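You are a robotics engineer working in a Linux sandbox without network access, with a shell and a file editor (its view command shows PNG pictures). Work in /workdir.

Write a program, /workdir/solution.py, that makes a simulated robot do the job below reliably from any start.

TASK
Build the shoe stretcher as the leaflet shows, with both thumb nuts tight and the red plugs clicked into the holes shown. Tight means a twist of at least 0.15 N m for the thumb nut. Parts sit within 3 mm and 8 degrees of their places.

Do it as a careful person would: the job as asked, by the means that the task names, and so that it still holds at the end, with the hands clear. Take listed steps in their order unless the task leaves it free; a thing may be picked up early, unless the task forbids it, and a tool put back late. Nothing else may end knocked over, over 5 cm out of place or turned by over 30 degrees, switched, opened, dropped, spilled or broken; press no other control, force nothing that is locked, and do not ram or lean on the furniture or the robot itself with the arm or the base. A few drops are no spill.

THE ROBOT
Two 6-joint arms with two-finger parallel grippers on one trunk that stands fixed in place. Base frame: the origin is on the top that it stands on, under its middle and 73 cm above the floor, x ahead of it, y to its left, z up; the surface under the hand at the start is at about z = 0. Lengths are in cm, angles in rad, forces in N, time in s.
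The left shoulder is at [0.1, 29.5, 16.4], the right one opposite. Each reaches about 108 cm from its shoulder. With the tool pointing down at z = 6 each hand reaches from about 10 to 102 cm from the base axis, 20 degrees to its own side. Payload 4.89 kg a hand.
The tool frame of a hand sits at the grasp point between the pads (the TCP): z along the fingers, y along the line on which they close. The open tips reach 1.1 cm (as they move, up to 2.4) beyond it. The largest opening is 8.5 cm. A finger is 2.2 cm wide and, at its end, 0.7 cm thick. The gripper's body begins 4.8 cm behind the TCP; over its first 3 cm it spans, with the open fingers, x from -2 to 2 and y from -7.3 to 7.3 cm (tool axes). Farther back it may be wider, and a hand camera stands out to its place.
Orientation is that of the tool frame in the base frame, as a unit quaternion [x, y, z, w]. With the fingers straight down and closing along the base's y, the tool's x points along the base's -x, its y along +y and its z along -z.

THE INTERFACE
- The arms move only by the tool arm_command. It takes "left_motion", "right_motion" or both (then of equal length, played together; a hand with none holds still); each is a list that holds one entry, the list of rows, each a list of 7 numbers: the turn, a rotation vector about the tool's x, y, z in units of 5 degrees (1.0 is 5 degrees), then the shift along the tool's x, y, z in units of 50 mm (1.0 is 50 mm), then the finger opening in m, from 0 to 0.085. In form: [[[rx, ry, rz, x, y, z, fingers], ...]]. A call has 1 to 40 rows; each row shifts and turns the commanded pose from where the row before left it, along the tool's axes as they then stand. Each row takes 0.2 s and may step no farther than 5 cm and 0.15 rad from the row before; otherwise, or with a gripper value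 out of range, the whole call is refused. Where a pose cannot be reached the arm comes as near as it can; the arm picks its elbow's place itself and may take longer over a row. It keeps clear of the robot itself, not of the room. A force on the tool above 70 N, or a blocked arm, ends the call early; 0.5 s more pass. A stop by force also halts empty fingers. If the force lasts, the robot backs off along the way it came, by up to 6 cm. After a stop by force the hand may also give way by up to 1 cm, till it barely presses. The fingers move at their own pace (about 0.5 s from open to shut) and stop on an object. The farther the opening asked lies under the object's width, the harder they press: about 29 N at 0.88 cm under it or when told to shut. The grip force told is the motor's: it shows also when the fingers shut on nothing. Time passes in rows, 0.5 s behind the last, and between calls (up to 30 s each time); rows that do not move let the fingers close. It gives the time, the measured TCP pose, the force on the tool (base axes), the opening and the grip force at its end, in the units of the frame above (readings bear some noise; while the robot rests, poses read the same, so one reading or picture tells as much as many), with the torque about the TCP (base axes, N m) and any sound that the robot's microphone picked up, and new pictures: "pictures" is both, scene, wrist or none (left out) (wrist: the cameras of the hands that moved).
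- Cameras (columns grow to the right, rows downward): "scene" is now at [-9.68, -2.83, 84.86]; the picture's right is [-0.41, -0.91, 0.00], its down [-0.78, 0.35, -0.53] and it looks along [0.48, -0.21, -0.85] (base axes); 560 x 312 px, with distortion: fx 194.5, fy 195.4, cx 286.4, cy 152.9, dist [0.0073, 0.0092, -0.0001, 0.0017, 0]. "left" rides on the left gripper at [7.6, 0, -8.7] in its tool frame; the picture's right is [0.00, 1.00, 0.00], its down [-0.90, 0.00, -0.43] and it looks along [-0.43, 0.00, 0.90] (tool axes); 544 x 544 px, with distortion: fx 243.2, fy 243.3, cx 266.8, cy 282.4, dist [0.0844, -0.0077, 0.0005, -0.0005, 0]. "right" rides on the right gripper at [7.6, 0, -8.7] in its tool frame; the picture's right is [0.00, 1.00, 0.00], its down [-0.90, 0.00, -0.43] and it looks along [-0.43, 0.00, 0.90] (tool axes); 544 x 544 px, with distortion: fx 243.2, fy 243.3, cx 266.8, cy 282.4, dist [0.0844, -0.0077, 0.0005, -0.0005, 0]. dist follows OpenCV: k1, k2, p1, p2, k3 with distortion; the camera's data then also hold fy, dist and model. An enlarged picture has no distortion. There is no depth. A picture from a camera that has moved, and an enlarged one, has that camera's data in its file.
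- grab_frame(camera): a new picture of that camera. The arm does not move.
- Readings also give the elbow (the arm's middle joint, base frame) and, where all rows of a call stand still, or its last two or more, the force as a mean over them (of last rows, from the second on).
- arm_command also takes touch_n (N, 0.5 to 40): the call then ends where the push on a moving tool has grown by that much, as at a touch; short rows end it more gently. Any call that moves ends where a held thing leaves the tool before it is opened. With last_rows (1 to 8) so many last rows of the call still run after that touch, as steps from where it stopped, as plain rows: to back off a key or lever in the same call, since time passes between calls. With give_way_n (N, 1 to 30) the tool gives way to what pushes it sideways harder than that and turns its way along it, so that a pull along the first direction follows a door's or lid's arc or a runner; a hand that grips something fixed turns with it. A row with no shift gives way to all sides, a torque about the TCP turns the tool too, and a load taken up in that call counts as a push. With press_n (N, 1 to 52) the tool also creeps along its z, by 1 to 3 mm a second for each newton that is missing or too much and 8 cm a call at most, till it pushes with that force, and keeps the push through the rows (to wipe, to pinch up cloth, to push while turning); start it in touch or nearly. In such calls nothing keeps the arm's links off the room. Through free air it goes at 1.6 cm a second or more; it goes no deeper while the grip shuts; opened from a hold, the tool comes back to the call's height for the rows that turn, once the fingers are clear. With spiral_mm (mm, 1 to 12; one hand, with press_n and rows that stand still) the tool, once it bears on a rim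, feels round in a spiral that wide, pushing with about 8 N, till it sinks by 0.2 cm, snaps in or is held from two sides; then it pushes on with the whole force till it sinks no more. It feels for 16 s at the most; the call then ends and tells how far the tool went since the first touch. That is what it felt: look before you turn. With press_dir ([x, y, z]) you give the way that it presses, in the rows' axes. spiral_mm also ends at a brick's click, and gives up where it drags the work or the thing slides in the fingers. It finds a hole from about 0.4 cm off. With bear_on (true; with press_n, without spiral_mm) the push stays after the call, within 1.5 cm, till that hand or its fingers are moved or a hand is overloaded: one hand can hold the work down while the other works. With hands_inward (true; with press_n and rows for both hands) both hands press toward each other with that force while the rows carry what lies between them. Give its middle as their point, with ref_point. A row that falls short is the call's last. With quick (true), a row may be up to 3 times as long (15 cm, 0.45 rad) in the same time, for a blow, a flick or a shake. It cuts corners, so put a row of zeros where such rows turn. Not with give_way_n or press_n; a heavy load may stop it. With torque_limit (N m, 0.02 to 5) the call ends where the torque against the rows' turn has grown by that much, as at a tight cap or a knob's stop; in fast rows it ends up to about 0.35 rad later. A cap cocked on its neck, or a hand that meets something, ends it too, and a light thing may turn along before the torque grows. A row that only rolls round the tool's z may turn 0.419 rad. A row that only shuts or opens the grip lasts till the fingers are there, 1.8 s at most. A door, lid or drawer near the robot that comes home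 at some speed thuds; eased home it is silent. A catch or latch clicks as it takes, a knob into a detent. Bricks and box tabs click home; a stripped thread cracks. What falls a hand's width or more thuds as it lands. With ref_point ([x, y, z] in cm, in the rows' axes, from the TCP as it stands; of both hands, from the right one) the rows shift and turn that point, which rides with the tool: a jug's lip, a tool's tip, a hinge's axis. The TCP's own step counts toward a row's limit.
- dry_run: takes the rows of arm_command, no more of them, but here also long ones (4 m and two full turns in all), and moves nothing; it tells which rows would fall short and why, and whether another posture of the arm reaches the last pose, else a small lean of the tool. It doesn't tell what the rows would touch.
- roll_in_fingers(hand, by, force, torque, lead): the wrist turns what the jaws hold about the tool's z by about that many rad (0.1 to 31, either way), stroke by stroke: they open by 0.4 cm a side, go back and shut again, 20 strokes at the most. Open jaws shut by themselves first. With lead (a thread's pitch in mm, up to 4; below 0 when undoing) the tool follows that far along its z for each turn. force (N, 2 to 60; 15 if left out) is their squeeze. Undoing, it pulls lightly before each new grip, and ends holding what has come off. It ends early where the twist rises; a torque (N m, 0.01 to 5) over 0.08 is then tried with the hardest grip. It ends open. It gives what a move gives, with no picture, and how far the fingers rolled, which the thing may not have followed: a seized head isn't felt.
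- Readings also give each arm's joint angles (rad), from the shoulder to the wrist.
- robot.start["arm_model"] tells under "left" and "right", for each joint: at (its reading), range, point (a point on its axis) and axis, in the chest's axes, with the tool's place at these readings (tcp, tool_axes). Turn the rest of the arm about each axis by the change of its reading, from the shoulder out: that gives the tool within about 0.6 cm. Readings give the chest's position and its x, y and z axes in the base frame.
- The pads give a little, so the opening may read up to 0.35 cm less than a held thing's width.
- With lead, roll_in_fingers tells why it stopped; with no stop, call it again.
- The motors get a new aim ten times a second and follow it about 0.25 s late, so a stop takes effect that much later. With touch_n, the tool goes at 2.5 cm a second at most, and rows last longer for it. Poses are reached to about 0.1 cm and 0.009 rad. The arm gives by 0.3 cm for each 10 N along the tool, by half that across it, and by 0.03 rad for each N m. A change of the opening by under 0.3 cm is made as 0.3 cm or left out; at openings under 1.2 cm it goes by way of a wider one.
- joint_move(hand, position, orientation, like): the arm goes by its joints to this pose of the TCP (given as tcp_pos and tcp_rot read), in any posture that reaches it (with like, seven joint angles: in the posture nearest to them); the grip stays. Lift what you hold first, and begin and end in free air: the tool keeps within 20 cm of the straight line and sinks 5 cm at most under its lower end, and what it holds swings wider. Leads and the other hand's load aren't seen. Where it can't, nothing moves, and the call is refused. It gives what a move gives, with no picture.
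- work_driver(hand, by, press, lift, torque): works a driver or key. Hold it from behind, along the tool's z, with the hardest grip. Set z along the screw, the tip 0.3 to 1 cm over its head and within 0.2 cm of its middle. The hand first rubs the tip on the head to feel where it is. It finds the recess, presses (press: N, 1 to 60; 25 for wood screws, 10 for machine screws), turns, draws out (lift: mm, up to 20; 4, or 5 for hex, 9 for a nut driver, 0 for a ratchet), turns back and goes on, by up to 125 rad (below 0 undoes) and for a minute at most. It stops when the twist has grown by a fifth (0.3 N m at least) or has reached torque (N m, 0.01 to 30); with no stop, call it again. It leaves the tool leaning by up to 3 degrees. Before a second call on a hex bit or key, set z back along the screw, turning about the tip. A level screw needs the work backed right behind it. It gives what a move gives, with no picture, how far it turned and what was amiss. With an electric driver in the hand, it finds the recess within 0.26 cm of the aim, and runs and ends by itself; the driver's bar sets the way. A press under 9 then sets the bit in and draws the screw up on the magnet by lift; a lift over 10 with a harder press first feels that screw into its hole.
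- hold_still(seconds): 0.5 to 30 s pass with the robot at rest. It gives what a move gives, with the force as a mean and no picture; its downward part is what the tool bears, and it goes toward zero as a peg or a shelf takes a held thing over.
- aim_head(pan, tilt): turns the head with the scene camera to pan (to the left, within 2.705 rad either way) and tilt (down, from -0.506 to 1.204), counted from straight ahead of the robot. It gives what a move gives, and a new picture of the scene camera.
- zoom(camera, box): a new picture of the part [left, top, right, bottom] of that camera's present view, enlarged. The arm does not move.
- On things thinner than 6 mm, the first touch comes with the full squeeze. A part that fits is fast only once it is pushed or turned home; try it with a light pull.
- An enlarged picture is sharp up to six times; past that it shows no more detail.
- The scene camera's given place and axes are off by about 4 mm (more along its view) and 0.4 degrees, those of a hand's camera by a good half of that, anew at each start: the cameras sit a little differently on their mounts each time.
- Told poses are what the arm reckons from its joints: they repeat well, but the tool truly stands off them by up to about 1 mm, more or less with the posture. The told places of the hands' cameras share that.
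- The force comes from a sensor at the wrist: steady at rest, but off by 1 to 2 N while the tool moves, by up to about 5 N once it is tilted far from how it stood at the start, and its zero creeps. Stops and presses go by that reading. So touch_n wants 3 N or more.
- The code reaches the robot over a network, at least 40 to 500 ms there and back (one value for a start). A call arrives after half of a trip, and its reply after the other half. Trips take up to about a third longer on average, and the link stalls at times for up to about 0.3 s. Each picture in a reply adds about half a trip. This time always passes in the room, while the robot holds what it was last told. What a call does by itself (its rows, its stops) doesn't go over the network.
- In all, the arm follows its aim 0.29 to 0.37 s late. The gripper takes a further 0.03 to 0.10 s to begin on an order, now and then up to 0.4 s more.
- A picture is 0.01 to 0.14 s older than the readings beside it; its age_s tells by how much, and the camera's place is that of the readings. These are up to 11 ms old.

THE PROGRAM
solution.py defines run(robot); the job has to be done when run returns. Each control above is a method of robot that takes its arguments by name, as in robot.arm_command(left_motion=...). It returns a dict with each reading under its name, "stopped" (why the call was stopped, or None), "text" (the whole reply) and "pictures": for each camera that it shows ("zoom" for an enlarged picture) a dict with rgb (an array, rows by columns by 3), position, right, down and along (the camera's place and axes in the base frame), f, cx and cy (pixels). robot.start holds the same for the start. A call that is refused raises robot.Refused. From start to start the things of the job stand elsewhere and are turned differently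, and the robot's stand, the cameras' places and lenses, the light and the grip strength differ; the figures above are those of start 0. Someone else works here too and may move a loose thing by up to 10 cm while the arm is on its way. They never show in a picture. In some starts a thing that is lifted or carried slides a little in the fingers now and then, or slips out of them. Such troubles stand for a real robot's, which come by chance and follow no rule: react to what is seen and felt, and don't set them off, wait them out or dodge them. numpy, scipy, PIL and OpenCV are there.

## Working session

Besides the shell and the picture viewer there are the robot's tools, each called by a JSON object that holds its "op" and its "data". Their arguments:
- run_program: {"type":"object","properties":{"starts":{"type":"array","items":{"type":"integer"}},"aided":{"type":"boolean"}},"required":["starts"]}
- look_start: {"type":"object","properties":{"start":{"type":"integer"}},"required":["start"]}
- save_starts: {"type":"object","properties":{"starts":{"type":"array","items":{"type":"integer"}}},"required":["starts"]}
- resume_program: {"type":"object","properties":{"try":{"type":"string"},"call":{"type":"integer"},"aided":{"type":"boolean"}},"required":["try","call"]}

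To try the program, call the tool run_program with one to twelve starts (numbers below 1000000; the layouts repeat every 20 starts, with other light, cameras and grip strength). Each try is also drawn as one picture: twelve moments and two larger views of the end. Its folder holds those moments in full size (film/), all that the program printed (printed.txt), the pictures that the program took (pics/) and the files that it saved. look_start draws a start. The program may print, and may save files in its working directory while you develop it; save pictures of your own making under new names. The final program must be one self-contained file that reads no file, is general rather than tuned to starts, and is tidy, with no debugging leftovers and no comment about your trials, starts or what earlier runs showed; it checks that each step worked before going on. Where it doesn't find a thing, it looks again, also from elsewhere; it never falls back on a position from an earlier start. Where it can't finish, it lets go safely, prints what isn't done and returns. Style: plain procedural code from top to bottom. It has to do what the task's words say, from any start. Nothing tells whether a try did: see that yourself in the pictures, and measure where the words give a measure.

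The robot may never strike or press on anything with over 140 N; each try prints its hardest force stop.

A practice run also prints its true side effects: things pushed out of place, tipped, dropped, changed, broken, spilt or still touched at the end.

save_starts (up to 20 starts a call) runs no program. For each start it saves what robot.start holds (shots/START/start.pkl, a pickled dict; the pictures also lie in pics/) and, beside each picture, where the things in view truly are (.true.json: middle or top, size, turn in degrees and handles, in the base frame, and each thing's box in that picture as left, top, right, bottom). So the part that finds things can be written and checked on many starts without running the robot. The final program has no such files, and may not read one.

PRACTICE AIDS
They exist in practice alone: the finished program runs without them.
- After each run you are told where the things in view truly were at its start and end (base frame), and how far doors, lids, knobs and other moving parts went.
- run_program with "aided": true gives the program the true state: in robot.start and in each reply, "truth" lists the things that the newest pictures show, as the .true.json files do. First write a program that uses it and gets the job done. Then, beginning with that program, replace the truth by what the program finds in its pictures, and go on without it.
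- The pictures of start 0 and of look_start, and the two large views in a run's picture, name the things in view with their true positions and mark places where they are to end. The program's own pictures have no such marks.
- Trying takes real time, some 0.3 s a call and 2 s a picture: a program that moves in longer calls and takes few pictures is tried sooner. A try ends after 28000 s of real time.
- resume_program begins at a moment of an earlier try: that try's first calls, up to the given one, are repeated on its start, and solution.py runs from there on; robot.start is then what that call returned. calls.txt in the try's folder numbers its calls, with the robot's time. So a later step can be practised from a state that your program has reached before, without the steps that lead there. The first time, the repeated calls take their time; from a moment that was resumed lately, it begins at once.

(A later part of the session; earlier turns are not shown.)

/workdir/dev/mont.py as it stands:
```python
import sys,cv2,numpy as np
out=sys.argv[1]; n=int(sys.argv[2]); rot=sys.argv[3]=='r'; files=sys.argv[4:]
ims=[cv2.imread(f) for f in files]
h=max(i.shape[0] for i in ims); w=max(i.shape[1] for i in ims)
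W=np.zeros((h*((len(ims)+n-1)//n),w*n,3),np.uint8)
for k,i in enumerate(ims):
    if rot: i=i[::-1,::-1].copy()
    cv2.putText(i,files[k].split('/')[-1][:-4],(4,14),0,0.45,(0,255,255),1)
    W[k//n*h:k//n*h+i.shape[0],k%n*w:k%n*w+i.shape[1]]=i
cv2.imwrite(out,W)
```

{"op": "run_program", "data": {"starts": [13,14,15,16,17,18,19,28,1021,5042], "aided": true}}

```text
start 13: the program ran to its end; ended at 9 s after 8 calls; force stops 0; side effects: none; picture: runs/008_start13/film.png
truly, at the start (base frame, cm): stretcher spindle middle [20.7, 2.1, 4.0], turned 138.0 degrees; left wooden toe half middle [28.6, 37.0, 3.1], turned -87.0 degrees; right wooden toe half middle [30.1, -22.5, 3.1], turned -76.0 degrees; brass hinge plate middle [41.1, 18.0, 1.9], turned -91.0 degrees; wooden heel block middle [43.3, 5.5, 3.1], turned 65.0 degrees; thumb nut middle [45.2, 41.6, 1.7], turned -116.0 degrees; stretcher leaflet middle [60.1, 5.4, 13.3], turned -88.0 degrees; drilled plug block middle [38.6, -18.0, 1.9], turned -91.0 degrees
truly, at the end (base frame, cm): stretcher spindle middle [20.7, 2.1, 4.0], turned 138.0 degrees; left wooden toe half middle [28.6, 37.0, 3.1], turned -87.0 degrees; right wooden toe half middle [30.1, -22.5, 3.1], turned -76.0 degrees; brass hinge plate middle [41.1, 18.0, 1.9], turned -91.0 degrees; wooden heel block middle [43.3, 5.5, 3.1], turned 65.0 degrees; thumb nut middle [45.2, 41.6, 1.7], turned -116.0 degrees; drilled plug block middle [38.6, -18.0, 1.9], turned -91.0 degrees; stretcher leaflet middle [60.1, 5.4, 13.3], turned -88.0 degrees; blue work board middle [32.9, 8.1, 0.9], turned -91.0 degrees

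start 14: the program ran to its end; ended at 12 s after 8 calls; force stops 0; side effects: none; picture: runs/008_start14/film.png
truly, at the start (base frame, cm): stretcher spindle middle [24.0, -10.5, 4.0], turned -90.0 degrees; left wooden toe half middle [24.8, 15.9, 3.1], turned -86.0 degrees; right wooden toe half middle [20.4, -37.8, 3.1], turned 73.0 degrees; brass hinge plate middle [37.5, -3.0, 1.9], turned -90.0 degrees; wooden heel block middle [35.8, -26.0, 3.1], turned 103.0 degrees; thumb nut middle [31.6, -15.9, 1.7], turned -44.0 degrees; thumb nut middle [37.7, 10.5, 1.7], turned 52.0 degrees; red bunion plug middle [35.5, -34.4, 3.0], turned -90.0 degrees; red bunion plug middle [35.5, -39.0, 3.0], turned -90.0 degrees; red bunion plug middle [35.5, -43.6, 3.0], turned -90.0 degrees; stretcher leaflet middle [55.8, -15.0, 13.3], turned -90.0 degrees; drilled plug block middle [35.5, -39.0, 1.9], turned -90.0 degrees; blue work board middle [29.5, -13.0, 0.9], turned -90.0 degrees
truly, at the end (base frame, cm): stretcher spindle middle [24.0, -10.5, 4.0], turned -90.0 degrees; left wooden toe half middle [24.8, 15.9, 3.1], turned -86.0 degrees; right wooden toe half middle [20.4, -37.8, 3.1], turned 73.0 degrees; brass hinge plate middle [37.5, -3.0, 1.9], turned -90.0 degrees; wooden heel block middle [35.8, -26.0, 3.1], turned 103.0 degrees; thumb nut middle [31.6, -15.9, 1.7], turned -44.0 degrees; thumb nut middle [37.7, 10.5, 1.7], turned 52.0 degrees; red bunion plug middle [35.5, -34.4, 3.0], turned -90.0 degrees; red bunion plug middle [35.5, -39.0, 3.0], turned -90.0 degrees; red bunion plug middle [35.5, -43.6, 3.0], turned -90.0 degrees; drilled plug block middle [35.5, -39.0, 1.9], turned -90.0 degrees; stretcher leaflet middle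 [55.8, -15.0, 13.3], turned -90.0 degrees; blue work board middle [29.5, -13.0, 0.9], turned -90.0 degrees

start 15: the program ran to its end; ended at 9 s after 8 calls; force stops 0; side effects: none; picture: runs/008_start15/film.png
truly, at the start (base frame, cm): stretcher spindle middle [29.0, 9.5, 4.0], turned -90.0 degrees; left wooden toe half middle [29.8, 35.9, 3.1], turned -86.0 degrees; right wooden toe half middle [17.6, -12.9, 2.9], turned -149.0 degrees; brass hinge plate middle [42.5, 17.0, 1.9], turned -90.0 degrees; wooden heel block middle [43.5, 3.4, 3.1], turned -165.0 degrees; thumb nut middle [37.4, -7.4, 1.7], turned 180.0 degrees; thumb nut middle [22.0, 17.3, 1.7], turned 32.0 degrees; red bunion plug middle [40.5, -14.4, 3.0], turned -90.0 degrees; red bunion plug middle [40.5, -19.0, 3.0], turned -90.0 degrees; red bunion plug middle [40.5, -23.6, 3.0], turned -90.0 degrees; drilled plug block middle [40.5, -19.0, 1.9], turned -90.0 degrees; stretcher leaflet middle [61.3, 0.2, 13.3], turned -91.0 degrees; blue work board middle [34.5, 7.0, 0.9], turned -90.0 degrees
truly, at the end (base frame, cm): stretcher spindle middle [29.0, 9.5, 4.0], turned -90.0 degrees; left wooden toe half middle [29.8, 35.9, 3.1], turned -86.0 degrees; right wooden toe half middle [17.6, -12.9, 2.9], turned -149.0 degrees; brass hinge plate middle [42.5, 17.0, 1.9], turned -90.0 degrees; wooden heel block middle [43.5, 3.4, 3.1], turned -165.0 degrees; thumb nut middle [37.4, -7.4, 1.7], turned 180.0 degrees; thumb nut middle [22.0, 17.3, 1.7], turned 32.0 degrees; drilled plug block middle [40.5, -19.0, 1.9], turned -90.0 degrees; stretcher leaflet middle [61.3, 0.2, 13.3], turned -91.0 degrees; blue work board middle [34.5, 7.0, 0.9], turned -90.0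 degrees

start 16: the program ran to its end; ended at 10 s after 8 calls; force stops 0; side effects: none; picture: runs/008_start16/film.png
truly, at the start (base frame, cm): stretcher spindle middle [23.8, -2.4, 4.0], turned 71.0 degrees; left wooden toe half middle [29.8, 25.9, 3.1], turned -86.0 degrees; right wooden toe half middle [28.4, -34.6, 3.1], turned -120.0 degrees; brass hinge plate middle [42.5, 7.0, 1.9], turned -90.0 degrees; wooden heel block middle [45.6, -0.7, 3.1], turned -53.0 degrees; thumb nut middle [36.1, 4.3, 1.7], turned 92.0 degrees; thumb nut middle [44.7, 26.0, 1.7], turned -89.0 degrees; red bunion plug middle [40.5, -24.4, 3.0], turned -90.0 degrees; red bunion plug middle [40.5, -29.0, 3.0], turned -90.0 degrees; red bunion plug middle [40.5, -33.6, 3.0], turned -90.0 degrees; stretcher leaflet middle [61.2, -3.5, 13.3], turned -89.0 degrees; blue work board middle [34.5, -3.0, 0.9], turned -90.0 degrees; drilled plug block middle [40.5, -29.0, 1.9], turned -90.0 degrees
truly, at the end (base frame, cm): stretcher spindle middle [23.8, -2.4, 4.0], turned 71.0 degrees; left wooden toe half middle [29.8, 25.9, 3.1], turned -86.0 degrees; right wooden toe half middle [28.4, -34.6, 3.1], turned -120.0 degrees; brass hinge plate middle [42.5, 7.0, 1.9], turned -90.0 degrees; wooden heel block middle [45.6, -0.7, 3.1], turned -53.0 degrees; thumb nut middle [36.1, 4.3, 1.7], turned 92.0 degrees; thumb nut middle [44.7, 26.0, 1.7], turned -89.0 degrees; drilled plug block middle [40.5, -29.0, 1.9], turned -90.0 degrees; stretcher leaflet middle [61.2, -3.5, 13.3], turned -89.0 degrees; blue work board middle [34.5, -3.0, 0.9], turned -90.0 degrees

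start 17: the program ran to its end; ended at 11 s after 8 calls; force stops 0; side effects: none; picture: runs/008_start17/film.png
truly, at the start (base frame, cm): stretcher spindle middle [22.6, -14.9, 4.0], turned 95.0 degrees; left wooden toe half middle [29.8, 35.9, 3.1], turned -86.0 degrees; right wooden toe half middle [31.8, -14.0, 3.1], turned 80.0 degrees; brass hinge plate middle [42.5, 17.0, 1.9], turned -90.0 degrees; wooden heel block middle [43.6, -1.2, 3.1], turned -30.0 degrees; thumb nut middle [34.9, -1.3, 1.7], turned 180.0 degrees; thumb nut middle [18.2, 23.2, 1.0], turned 129.0 degrees; red bunion plug middle [40.5, -14.4, 3.0], turned -90.0 degrees; red bunion plug middle [40.5, -19.0, 3.0], turned -90.0 degrees; red bunion plug middle [40.5, -23.6, 3.0], turned -90.0 degrees; stretcher leaflet middle [60.7, 2.9, 13.3], turned -89.0 degrees; blue work board middle [34.5, 7.0, 0.9], turned -90.0 degrees; drilled plug block middle [40.5, -19.0, 1.9], turned -90.0 degrees
truly, at the end (base frame, cm): stretcher spindle middle [22.6, -14.9, 4.0], turned 95.0 degrees; left wooden toe half middle [29.8, 35.9, 3.1], turned -86.0 degrees; right wooden toe half middle [31.8, -14.0, 3.1], turned 80.0 degrees; brass hinge plate middle [42.5, 17.0, 1.9], turned -90.0 degrees; wooden heel block middle [43.6, -1.2, 3.1], turned -30.0 degrees; thumb nut middle [34.9, -1.3, 1.7], turned 180.0 degrees; thumb nut middle [18.2, 23.2, 1.0], turned 129.0 degrees; red bunion plug middle [40.5, -14.4, 3.0], turned -90.0 degrees; red bunion plug middle [40.5, -19.0, 3.0], turned -90.0 degrees; red bunion plug middle [40.5, -23.6, 3.0], turned -90.0 degrees; drilled plug block middle [40.5, -19.0, 1.9], turned -90.0 degrees; stretcher leaflet middle [60.7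, 2.9, 13.3], turned -89.0 degrees; blue work board middle [34.5, 7.0, 0.9], turned -90.0 degrees

start 18: the program ran to its end; ended at 11 s after 8 calls; force stops 0; side effects: none; picture: runs/008_start18/film.png
truly, at the start (base frame, cm): stretcher spindle middle [22.7, 8.2, 4.0], turned 179.0 degrees; left wooden toe half middle [29.6, 36.0, 3.1], turned -87.0 degrees; right wooden toe half middle [26.5, -13.4, 3.1], turned 159.0 degrees; brass hinge plate middle [41.9, 16.8, 1.9], turned -91.0 degrees; wooden heel block middle [41.5, 10.0, 3.1], turned 90.0 degrees; thumb nut middle [33.7, 18.8, 1.7], turned -112.0 degrees; thumb nut middle [22.5, 24.0, 1.7], turned 170.0 degrees; red bunion plug middle [39.2, -14.5, 3.0], turned -91.0 degrees; red bunion plug middle [39.1, -19.1, 3.0], turned -91.0 degrees; red bunion plug middle [39.0, -23.7, 3.0], turned -91.0 degrees; drilled plug block middle [39.1, -19.1, 1.9], turned -91.0 degrees; stretcher leaflet middle [60.5, 7.0, 13.3], turned -90.0 degrees; blue work board middle [33.7, 7.0, 0.9], turned -91.0 degrees
truly, at the end (base frame, cm): stretcher spindle middle [22.7, 8.2, 4.0], turned 179.0 degrees; left wooden toe half middle [29.6, 36.0, 3.1], turned -87.0 degrees; right wooden toe half middle [26.5, -13.4, 3.1], turned 159.0 degrees; brass hinge plate middle [41.9, 16.8, 1.9], turned -91.0 degrees; wooden heel block middle [41.5, 10.0, 3.1], turned 90.0 degrees; thumb nut middle [33.7, 18.8, 1.7], turned -112.0 degrees; thumb nut middle [22.5, 24.0, 1.7], turned 170.0 degrees; drilled plug block middle [39.1, -19.1, 1.9], turned -91.0 degrees; stretcher leaflet middle [60.5, 7.0, 13.3], turned -90.0 degrees; blue work board middle [33.7, 7.0, 0.9], turned -91.0 degrees

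start 19: the program ran to its end; ended at 8 s after 8 calls; force stops 0; side effects: none; picture: runs/008_start19/film.png
truly, at the start (base frame, cm): stretcher spindle middle [23.6, 4.4, 4.0], turned 117.0 degrees; left wooden toe half middle [29.8, 30.9, 3.1], turned -86.0 degrees; right wooden toe half middle [21.9, -22.7, 3.1], turned -22.0 degrees; brass hinge plate middle [42.5, 12.0, 1.9], turned -90.0 degrees; wooden heel block middle [45.2, -7.2, 3.1], turned -15.0 degrees; thumb nut middle [40.1, -0.2, 1.7], turned 56.0 degrees; thumb nut middle [42.9, 32.5, 1.7], turned 92.0 degrees; red bunion plug middle [40.5, -19.4, 3.0], turned -90.0 degrees; red bunion plug middle [40.5, -24.0, 3.0], turned -90.0 degrees; red bunion plug middle [40.5, -28.6, 3.0], turned -90.0 degrees; stretcher leaflet middle [60.5, 2.0, 13.3], turned -90.0 degrees; drilled plug block middle [40.5, -24.0, 1.9], turned -90.0 degrees; blue work board middle [34.5, 2.0, 0.9], turned -90.0 degrees
truly, at the end (base frame, cm): stretcher spindle middle [23.6, 4.4, 4.0], turned 117.0 degrees; left wooden toe half middle [29.8, 30.9, 3.1], turned -86.0 degrees; right wooden toe half middle [21.9, -22.7, 3.1], turned -22.0 degrees; brass hinge plate middle [42.5, 12.0, 1.9], turned -90.0 degrees; wooden heel block middle [45.2, -7.2, 3.1], turned -15.0 degrees; thumb nut middle [40.1, -0.2, 1.7], turned 56.0 degrees; thumb nut middle [42.9, 32.5, 1.7], turned 92.0 degrees; red bunion plug middle [40.5, -19.4, 3.0], turned -90.0 degrees; red bunion plug middle [40.5, -24.0, 3.0], turned -90.0 degrees; drilled plug block middle [40.5, -24.0, 1.9], turned -90.0 degrees; stretcher leaflet middle [60.5, 2.0, 13.3], turned -90.0 degrees; blue work board middle [34.5, 2.0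, 0.9], turned -90.0 degrees

start 28: the program ran to its end; ended at 11 s after 8 calls; force stops 0; side effects: none; picture: runs/008_start28/film.png
truly, at the start (base frame, cm): stretcher spindle middle [29.0, -0.5, 4.0], turned -90.0 degrees; left wooden toe half middle [29.8, 25.9, 3.1], turned -86.0 degrees; right wooden toe half middle [24.4, -26.9, 3.1], turned -105.0 degrees; brass hinge plate middle [42.5, 7.0, 1.9], turned -90.0 degrees; wooden heel block middle [41.0, -1.8, 3.1], turned -18.0 degrees; thumb nut middle [37.2, 16.6, 1.7], turned -124.0 degrees; thumb nut middle [45.3, 30.0, 1.7], turned 101.0 degrees; stretcher leaflet middle [61.6, -5.2, 13.3], turned -89.0 degrees; drilled plug block middle [40.5, -29.0, 1.9], turned -90.0 degrees
truly, at the end (base frame, cm): stretcher spindle middle [29.0, -0.5, 4.0], turned -90.0 degrees; left wooden toe half middle [29.8, 25.9, 3.1], turned -86.0 degrees; right wooden toe half middle [24.4, -26.9, 3.1], turned -105.0 degrees; brass hinge plate middle [42.5, 7.0, 1.9], turned -90.0 degrees; wooden heel block middle [41.0, -1.8, 3.1], turned -18.0 degrees; thumb nut middle [37.2, 16.6, 1.7], turned -124.0 degrees; thumb nut middle [45.3, 30.0, 1.7], turned 101.0 degrees; drilled plug block middle [40.5, -29.0, 1.9], turned -90.0 degrees; stretcher leaflet middle [61.6, -5.2, 13.3], turned -89.0 degrees; blue work board middle [34.5, -3.0, 0.9], turned -90.0 degrees

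start 1021: the program ran to its end; ended at 10 s after 8 calls; force stops 0; side effects: none; picture: runs/008_start1021/film.png
truly, at the start (base frame, cm): stretcher spindle middle [21.6, 5.7, 4.0], turned -116.0 degrees; left wooden toe half middle [27.8, 33.0, 3.1], turned -85.0 degrees; right wooden toe half middle [25.7, -16.8, 3.1], turned -7.0 degrees; brass hinge plate middle [40.7, 14.3, 1.9], turned -89.0 degrees; wooden heel block middle [41.7, 4.8, 3.1], turned 104.0 degrees; thumb nut middle [37.8, 21.0, 1.7], turned -22.0 degrees; thumb nut middle [42.9, 32.8, 1.7], turned 161.0 degrees; red bunion plug middle [39.0, -17.2, 3.0], turned -89.0 degrees; red bunion plug middle [39.1, -21.8, 3.0], turned -89.0 degrees; red bunion plug middle [39.1, -26.4, 3.0], turned -89.0 degrees; stretcher leaflet middle [61.1, 1.9, 13.3], turned -89.0 degrees; drilled plug block middle [39.1, -21.8, 1.9], turned -89.0 degrees; blue work board middle [32.8, 4.2, 0.9], turned -89.0 degrees
truly, at the end (base frame, cm): stretcher spindle middle [21.6, 5.7, 4.0], turned -116.0 degrees; left wooden toe half middle [27.8, 33.0, 3.1], turned -85.0 degrees; right wooden toe half middle [25.7, -16.8, 3.1], turned -7.0 degrees; brass hinge plate middle [40.7, 14.3, 1.9], turned -89.0 degrees; wooden heel block middle [41.7, 4.8, 3.1], turned 104.0 degrees; thumb nut middle [37.8, 21.0, 1.7], turned -22.0 degrees; thumb nut middle [42.9, 32.8, 1.7], turned 161.0 degrees; red bunion plug middle [39.0, -17.2, 3.0], turned -89.0 degrees; drilled plug block middle [39.1, -21.8, 1.9], turned -89.0 degrees; stretcher leaflet middle [61.1, 1.9, 13.3], turned -89.0 degrees; blue work board middle [32.8, 4.2, 0.9], turned -89.0 degrees

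start 5042: the program ran to its end; ended at 11 s after 8 calls; force stops 0; side effects: none; picture: runs/008_start5042/film.png
truly, at the start (base frame, cm): stretcher spindle middle [18.3, -11.7, 4.0], turned 135.0 degrees; left wooden toe half middle [24.8, 15.9, 3.1], turned -86.0 degrees; right wooden toe half middle [22.2, -35.1, 3.1], turned -141.0 degrees; brass hinge plate middle [37.5, -3.0, 1.9], turned -90.0 degrees; wooden heel block middle [35.3, -20.1, 3.1], turned -5.0 degrees; thumb nut middle [34.2, 2.1, 1.7], turned -69.0 degrees; thumb nut middle [15.0, 14.4, 1.7], turned -25.0 degrees; red bunion plug middle [35.5, -34.4, 3.0], turned -90.0 degrees; red bunion plug middle [35.5, -39.0, 3.0], turned -90.0 degrees; red bunion plug middle [35.5, -43.6, 3.0], turned -90.0 degrees; stretcher leaflet middle [55.8, -14.7, 13.3], turned -90.0 degrees; blue work board middle [29.5, -13.0, 0.9], turned -90.0 degrees; drilled plug block middle [35.5, -39.0, 1.9], turned -90.0 degrees
truly, at the end (base frame, cm): stretcher spindle middle [18.3, -11.7, 4.0], turned 135.0 degrees; left wooden toe half middle [24.8, 15.9, 3.1], turned -86.0 degrees; right wooden toe half middle [22.2, -35.1, 3.1], turned -141.0 degrees; brass hinge plate middle [37.5, -3.0, 1.9], turned -90.0 degrees; wooden heel block middle [35.3, -20.1, 3.1], turned -5.0 degrees; thumb nut middle [34.2, 2.1, 1.7], turned -69.0 degrees; thumb nut middle [15.0, 14.4, 1.7], turned -25.0 degrees; red bunion plug middle [35.5, -34.4, 3.0], turned -90.0 degrees; red bunion plug middle [35.5, -39.0, 3.0], turned -90.0 degrees; red bunion plug middle [35.5, -43.6, 3.0], turned -90.0 degrees; drilled plug block middle [35.5, -39.0, 1.9], turned -90.0 degrees; stretcher leaflet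 middle [55.8, -14.7, 13.3], turned -90.0 degrees; blue work board middle [29.5, -13.0, 0.9], turned -90.0 degrees
```

```bash
cd /workdir; rm -f log.txt; python3 - <<'EOF'
import cv2,glob,numpy as np
fs=sorted(glob.glob('runs/00[78]_*/leaf.png'),key=lambda f:int(f.split('start')[1].split('/')[0]))
W=np.zeros((200*5,400*5,3),np.uint8)
for k,f in enumerate(fs):
    im=cv2.imread(f)[::-1,::-1][200:400,80:480].copy()
    cv2.putText(im,f.split('/')[1],(4,14),0,0.45,(0,255,255),1)
    W[k//5*200:k//5*200+200,k%5*400:k%5*400+400]=im
cv2.imwrite('tmp/a.png',W)
EOF
```

```text
(no output)
```

View /workdir/tmp/a.png

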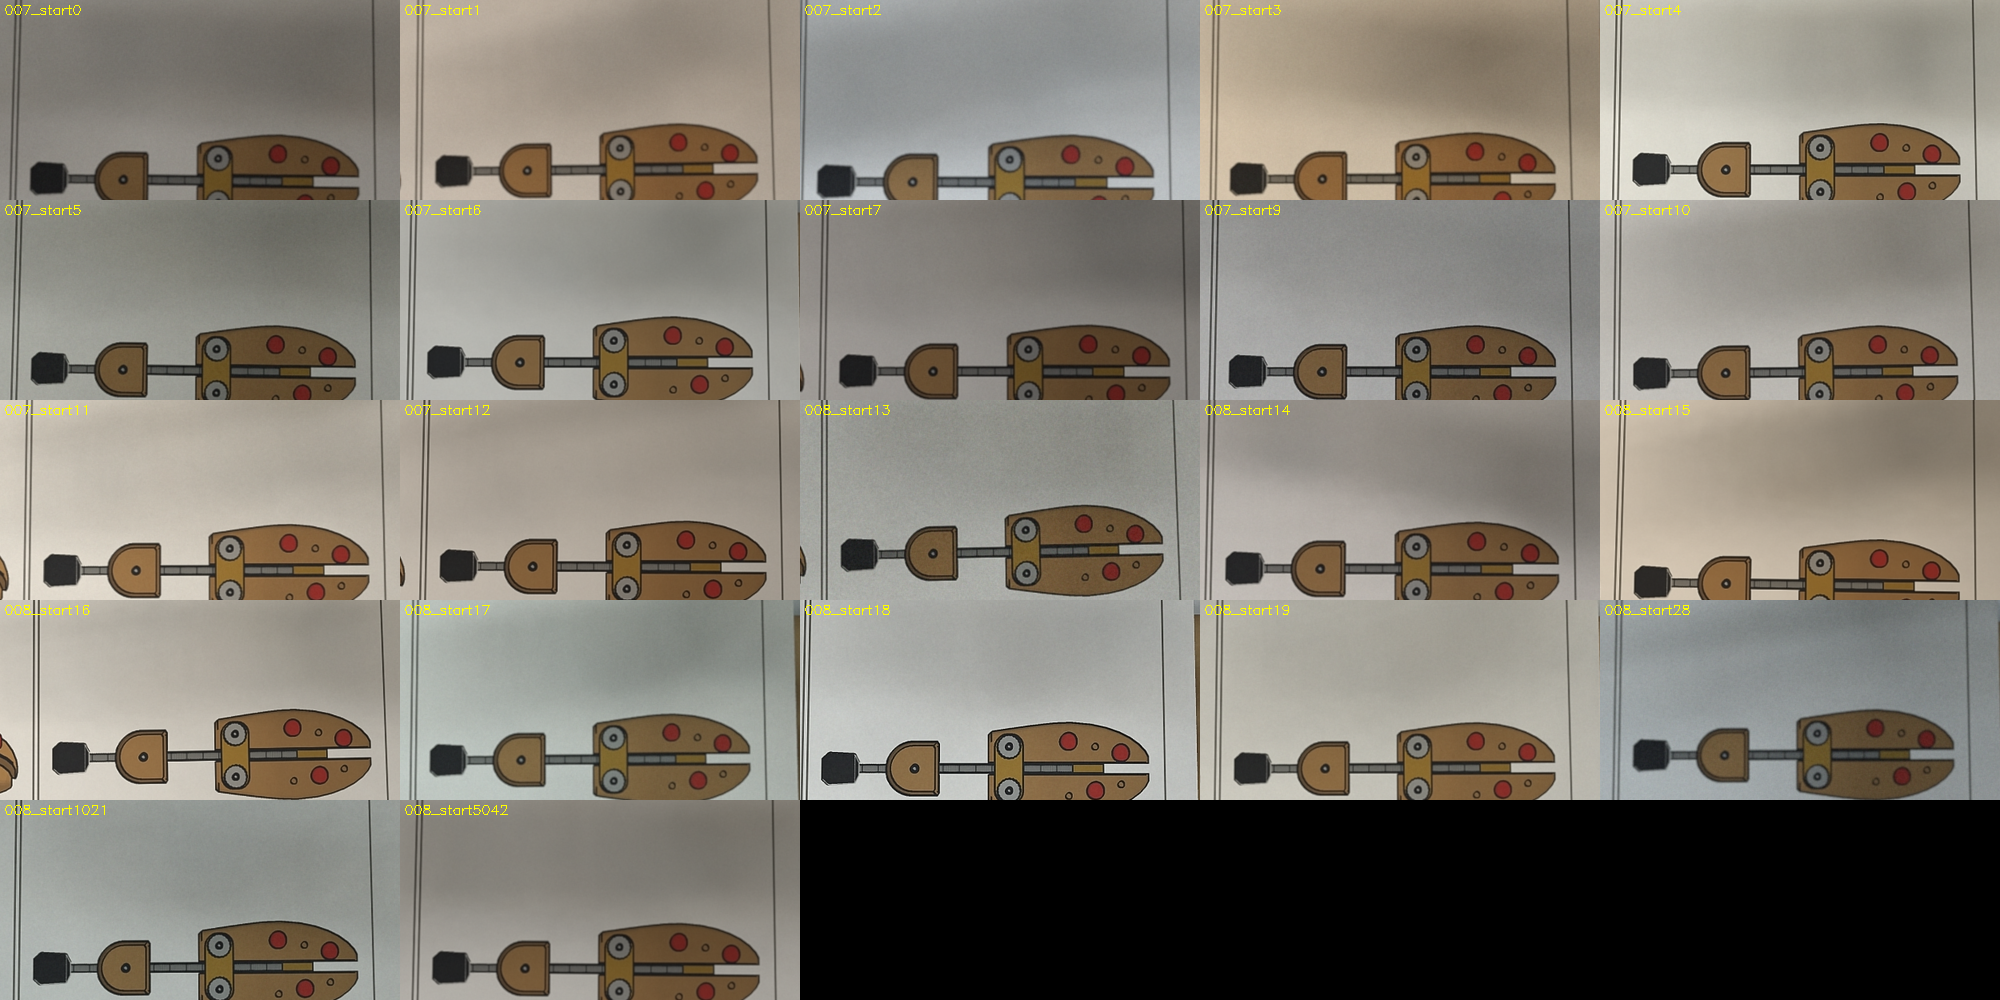

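```bash
cd /workdir
python3 dev/mont.py tmp/a.png 4 r runs/008_start17/s[vw]_*.png runs/007_start2/s[vw]_*.png
```

```text
(no output)
```

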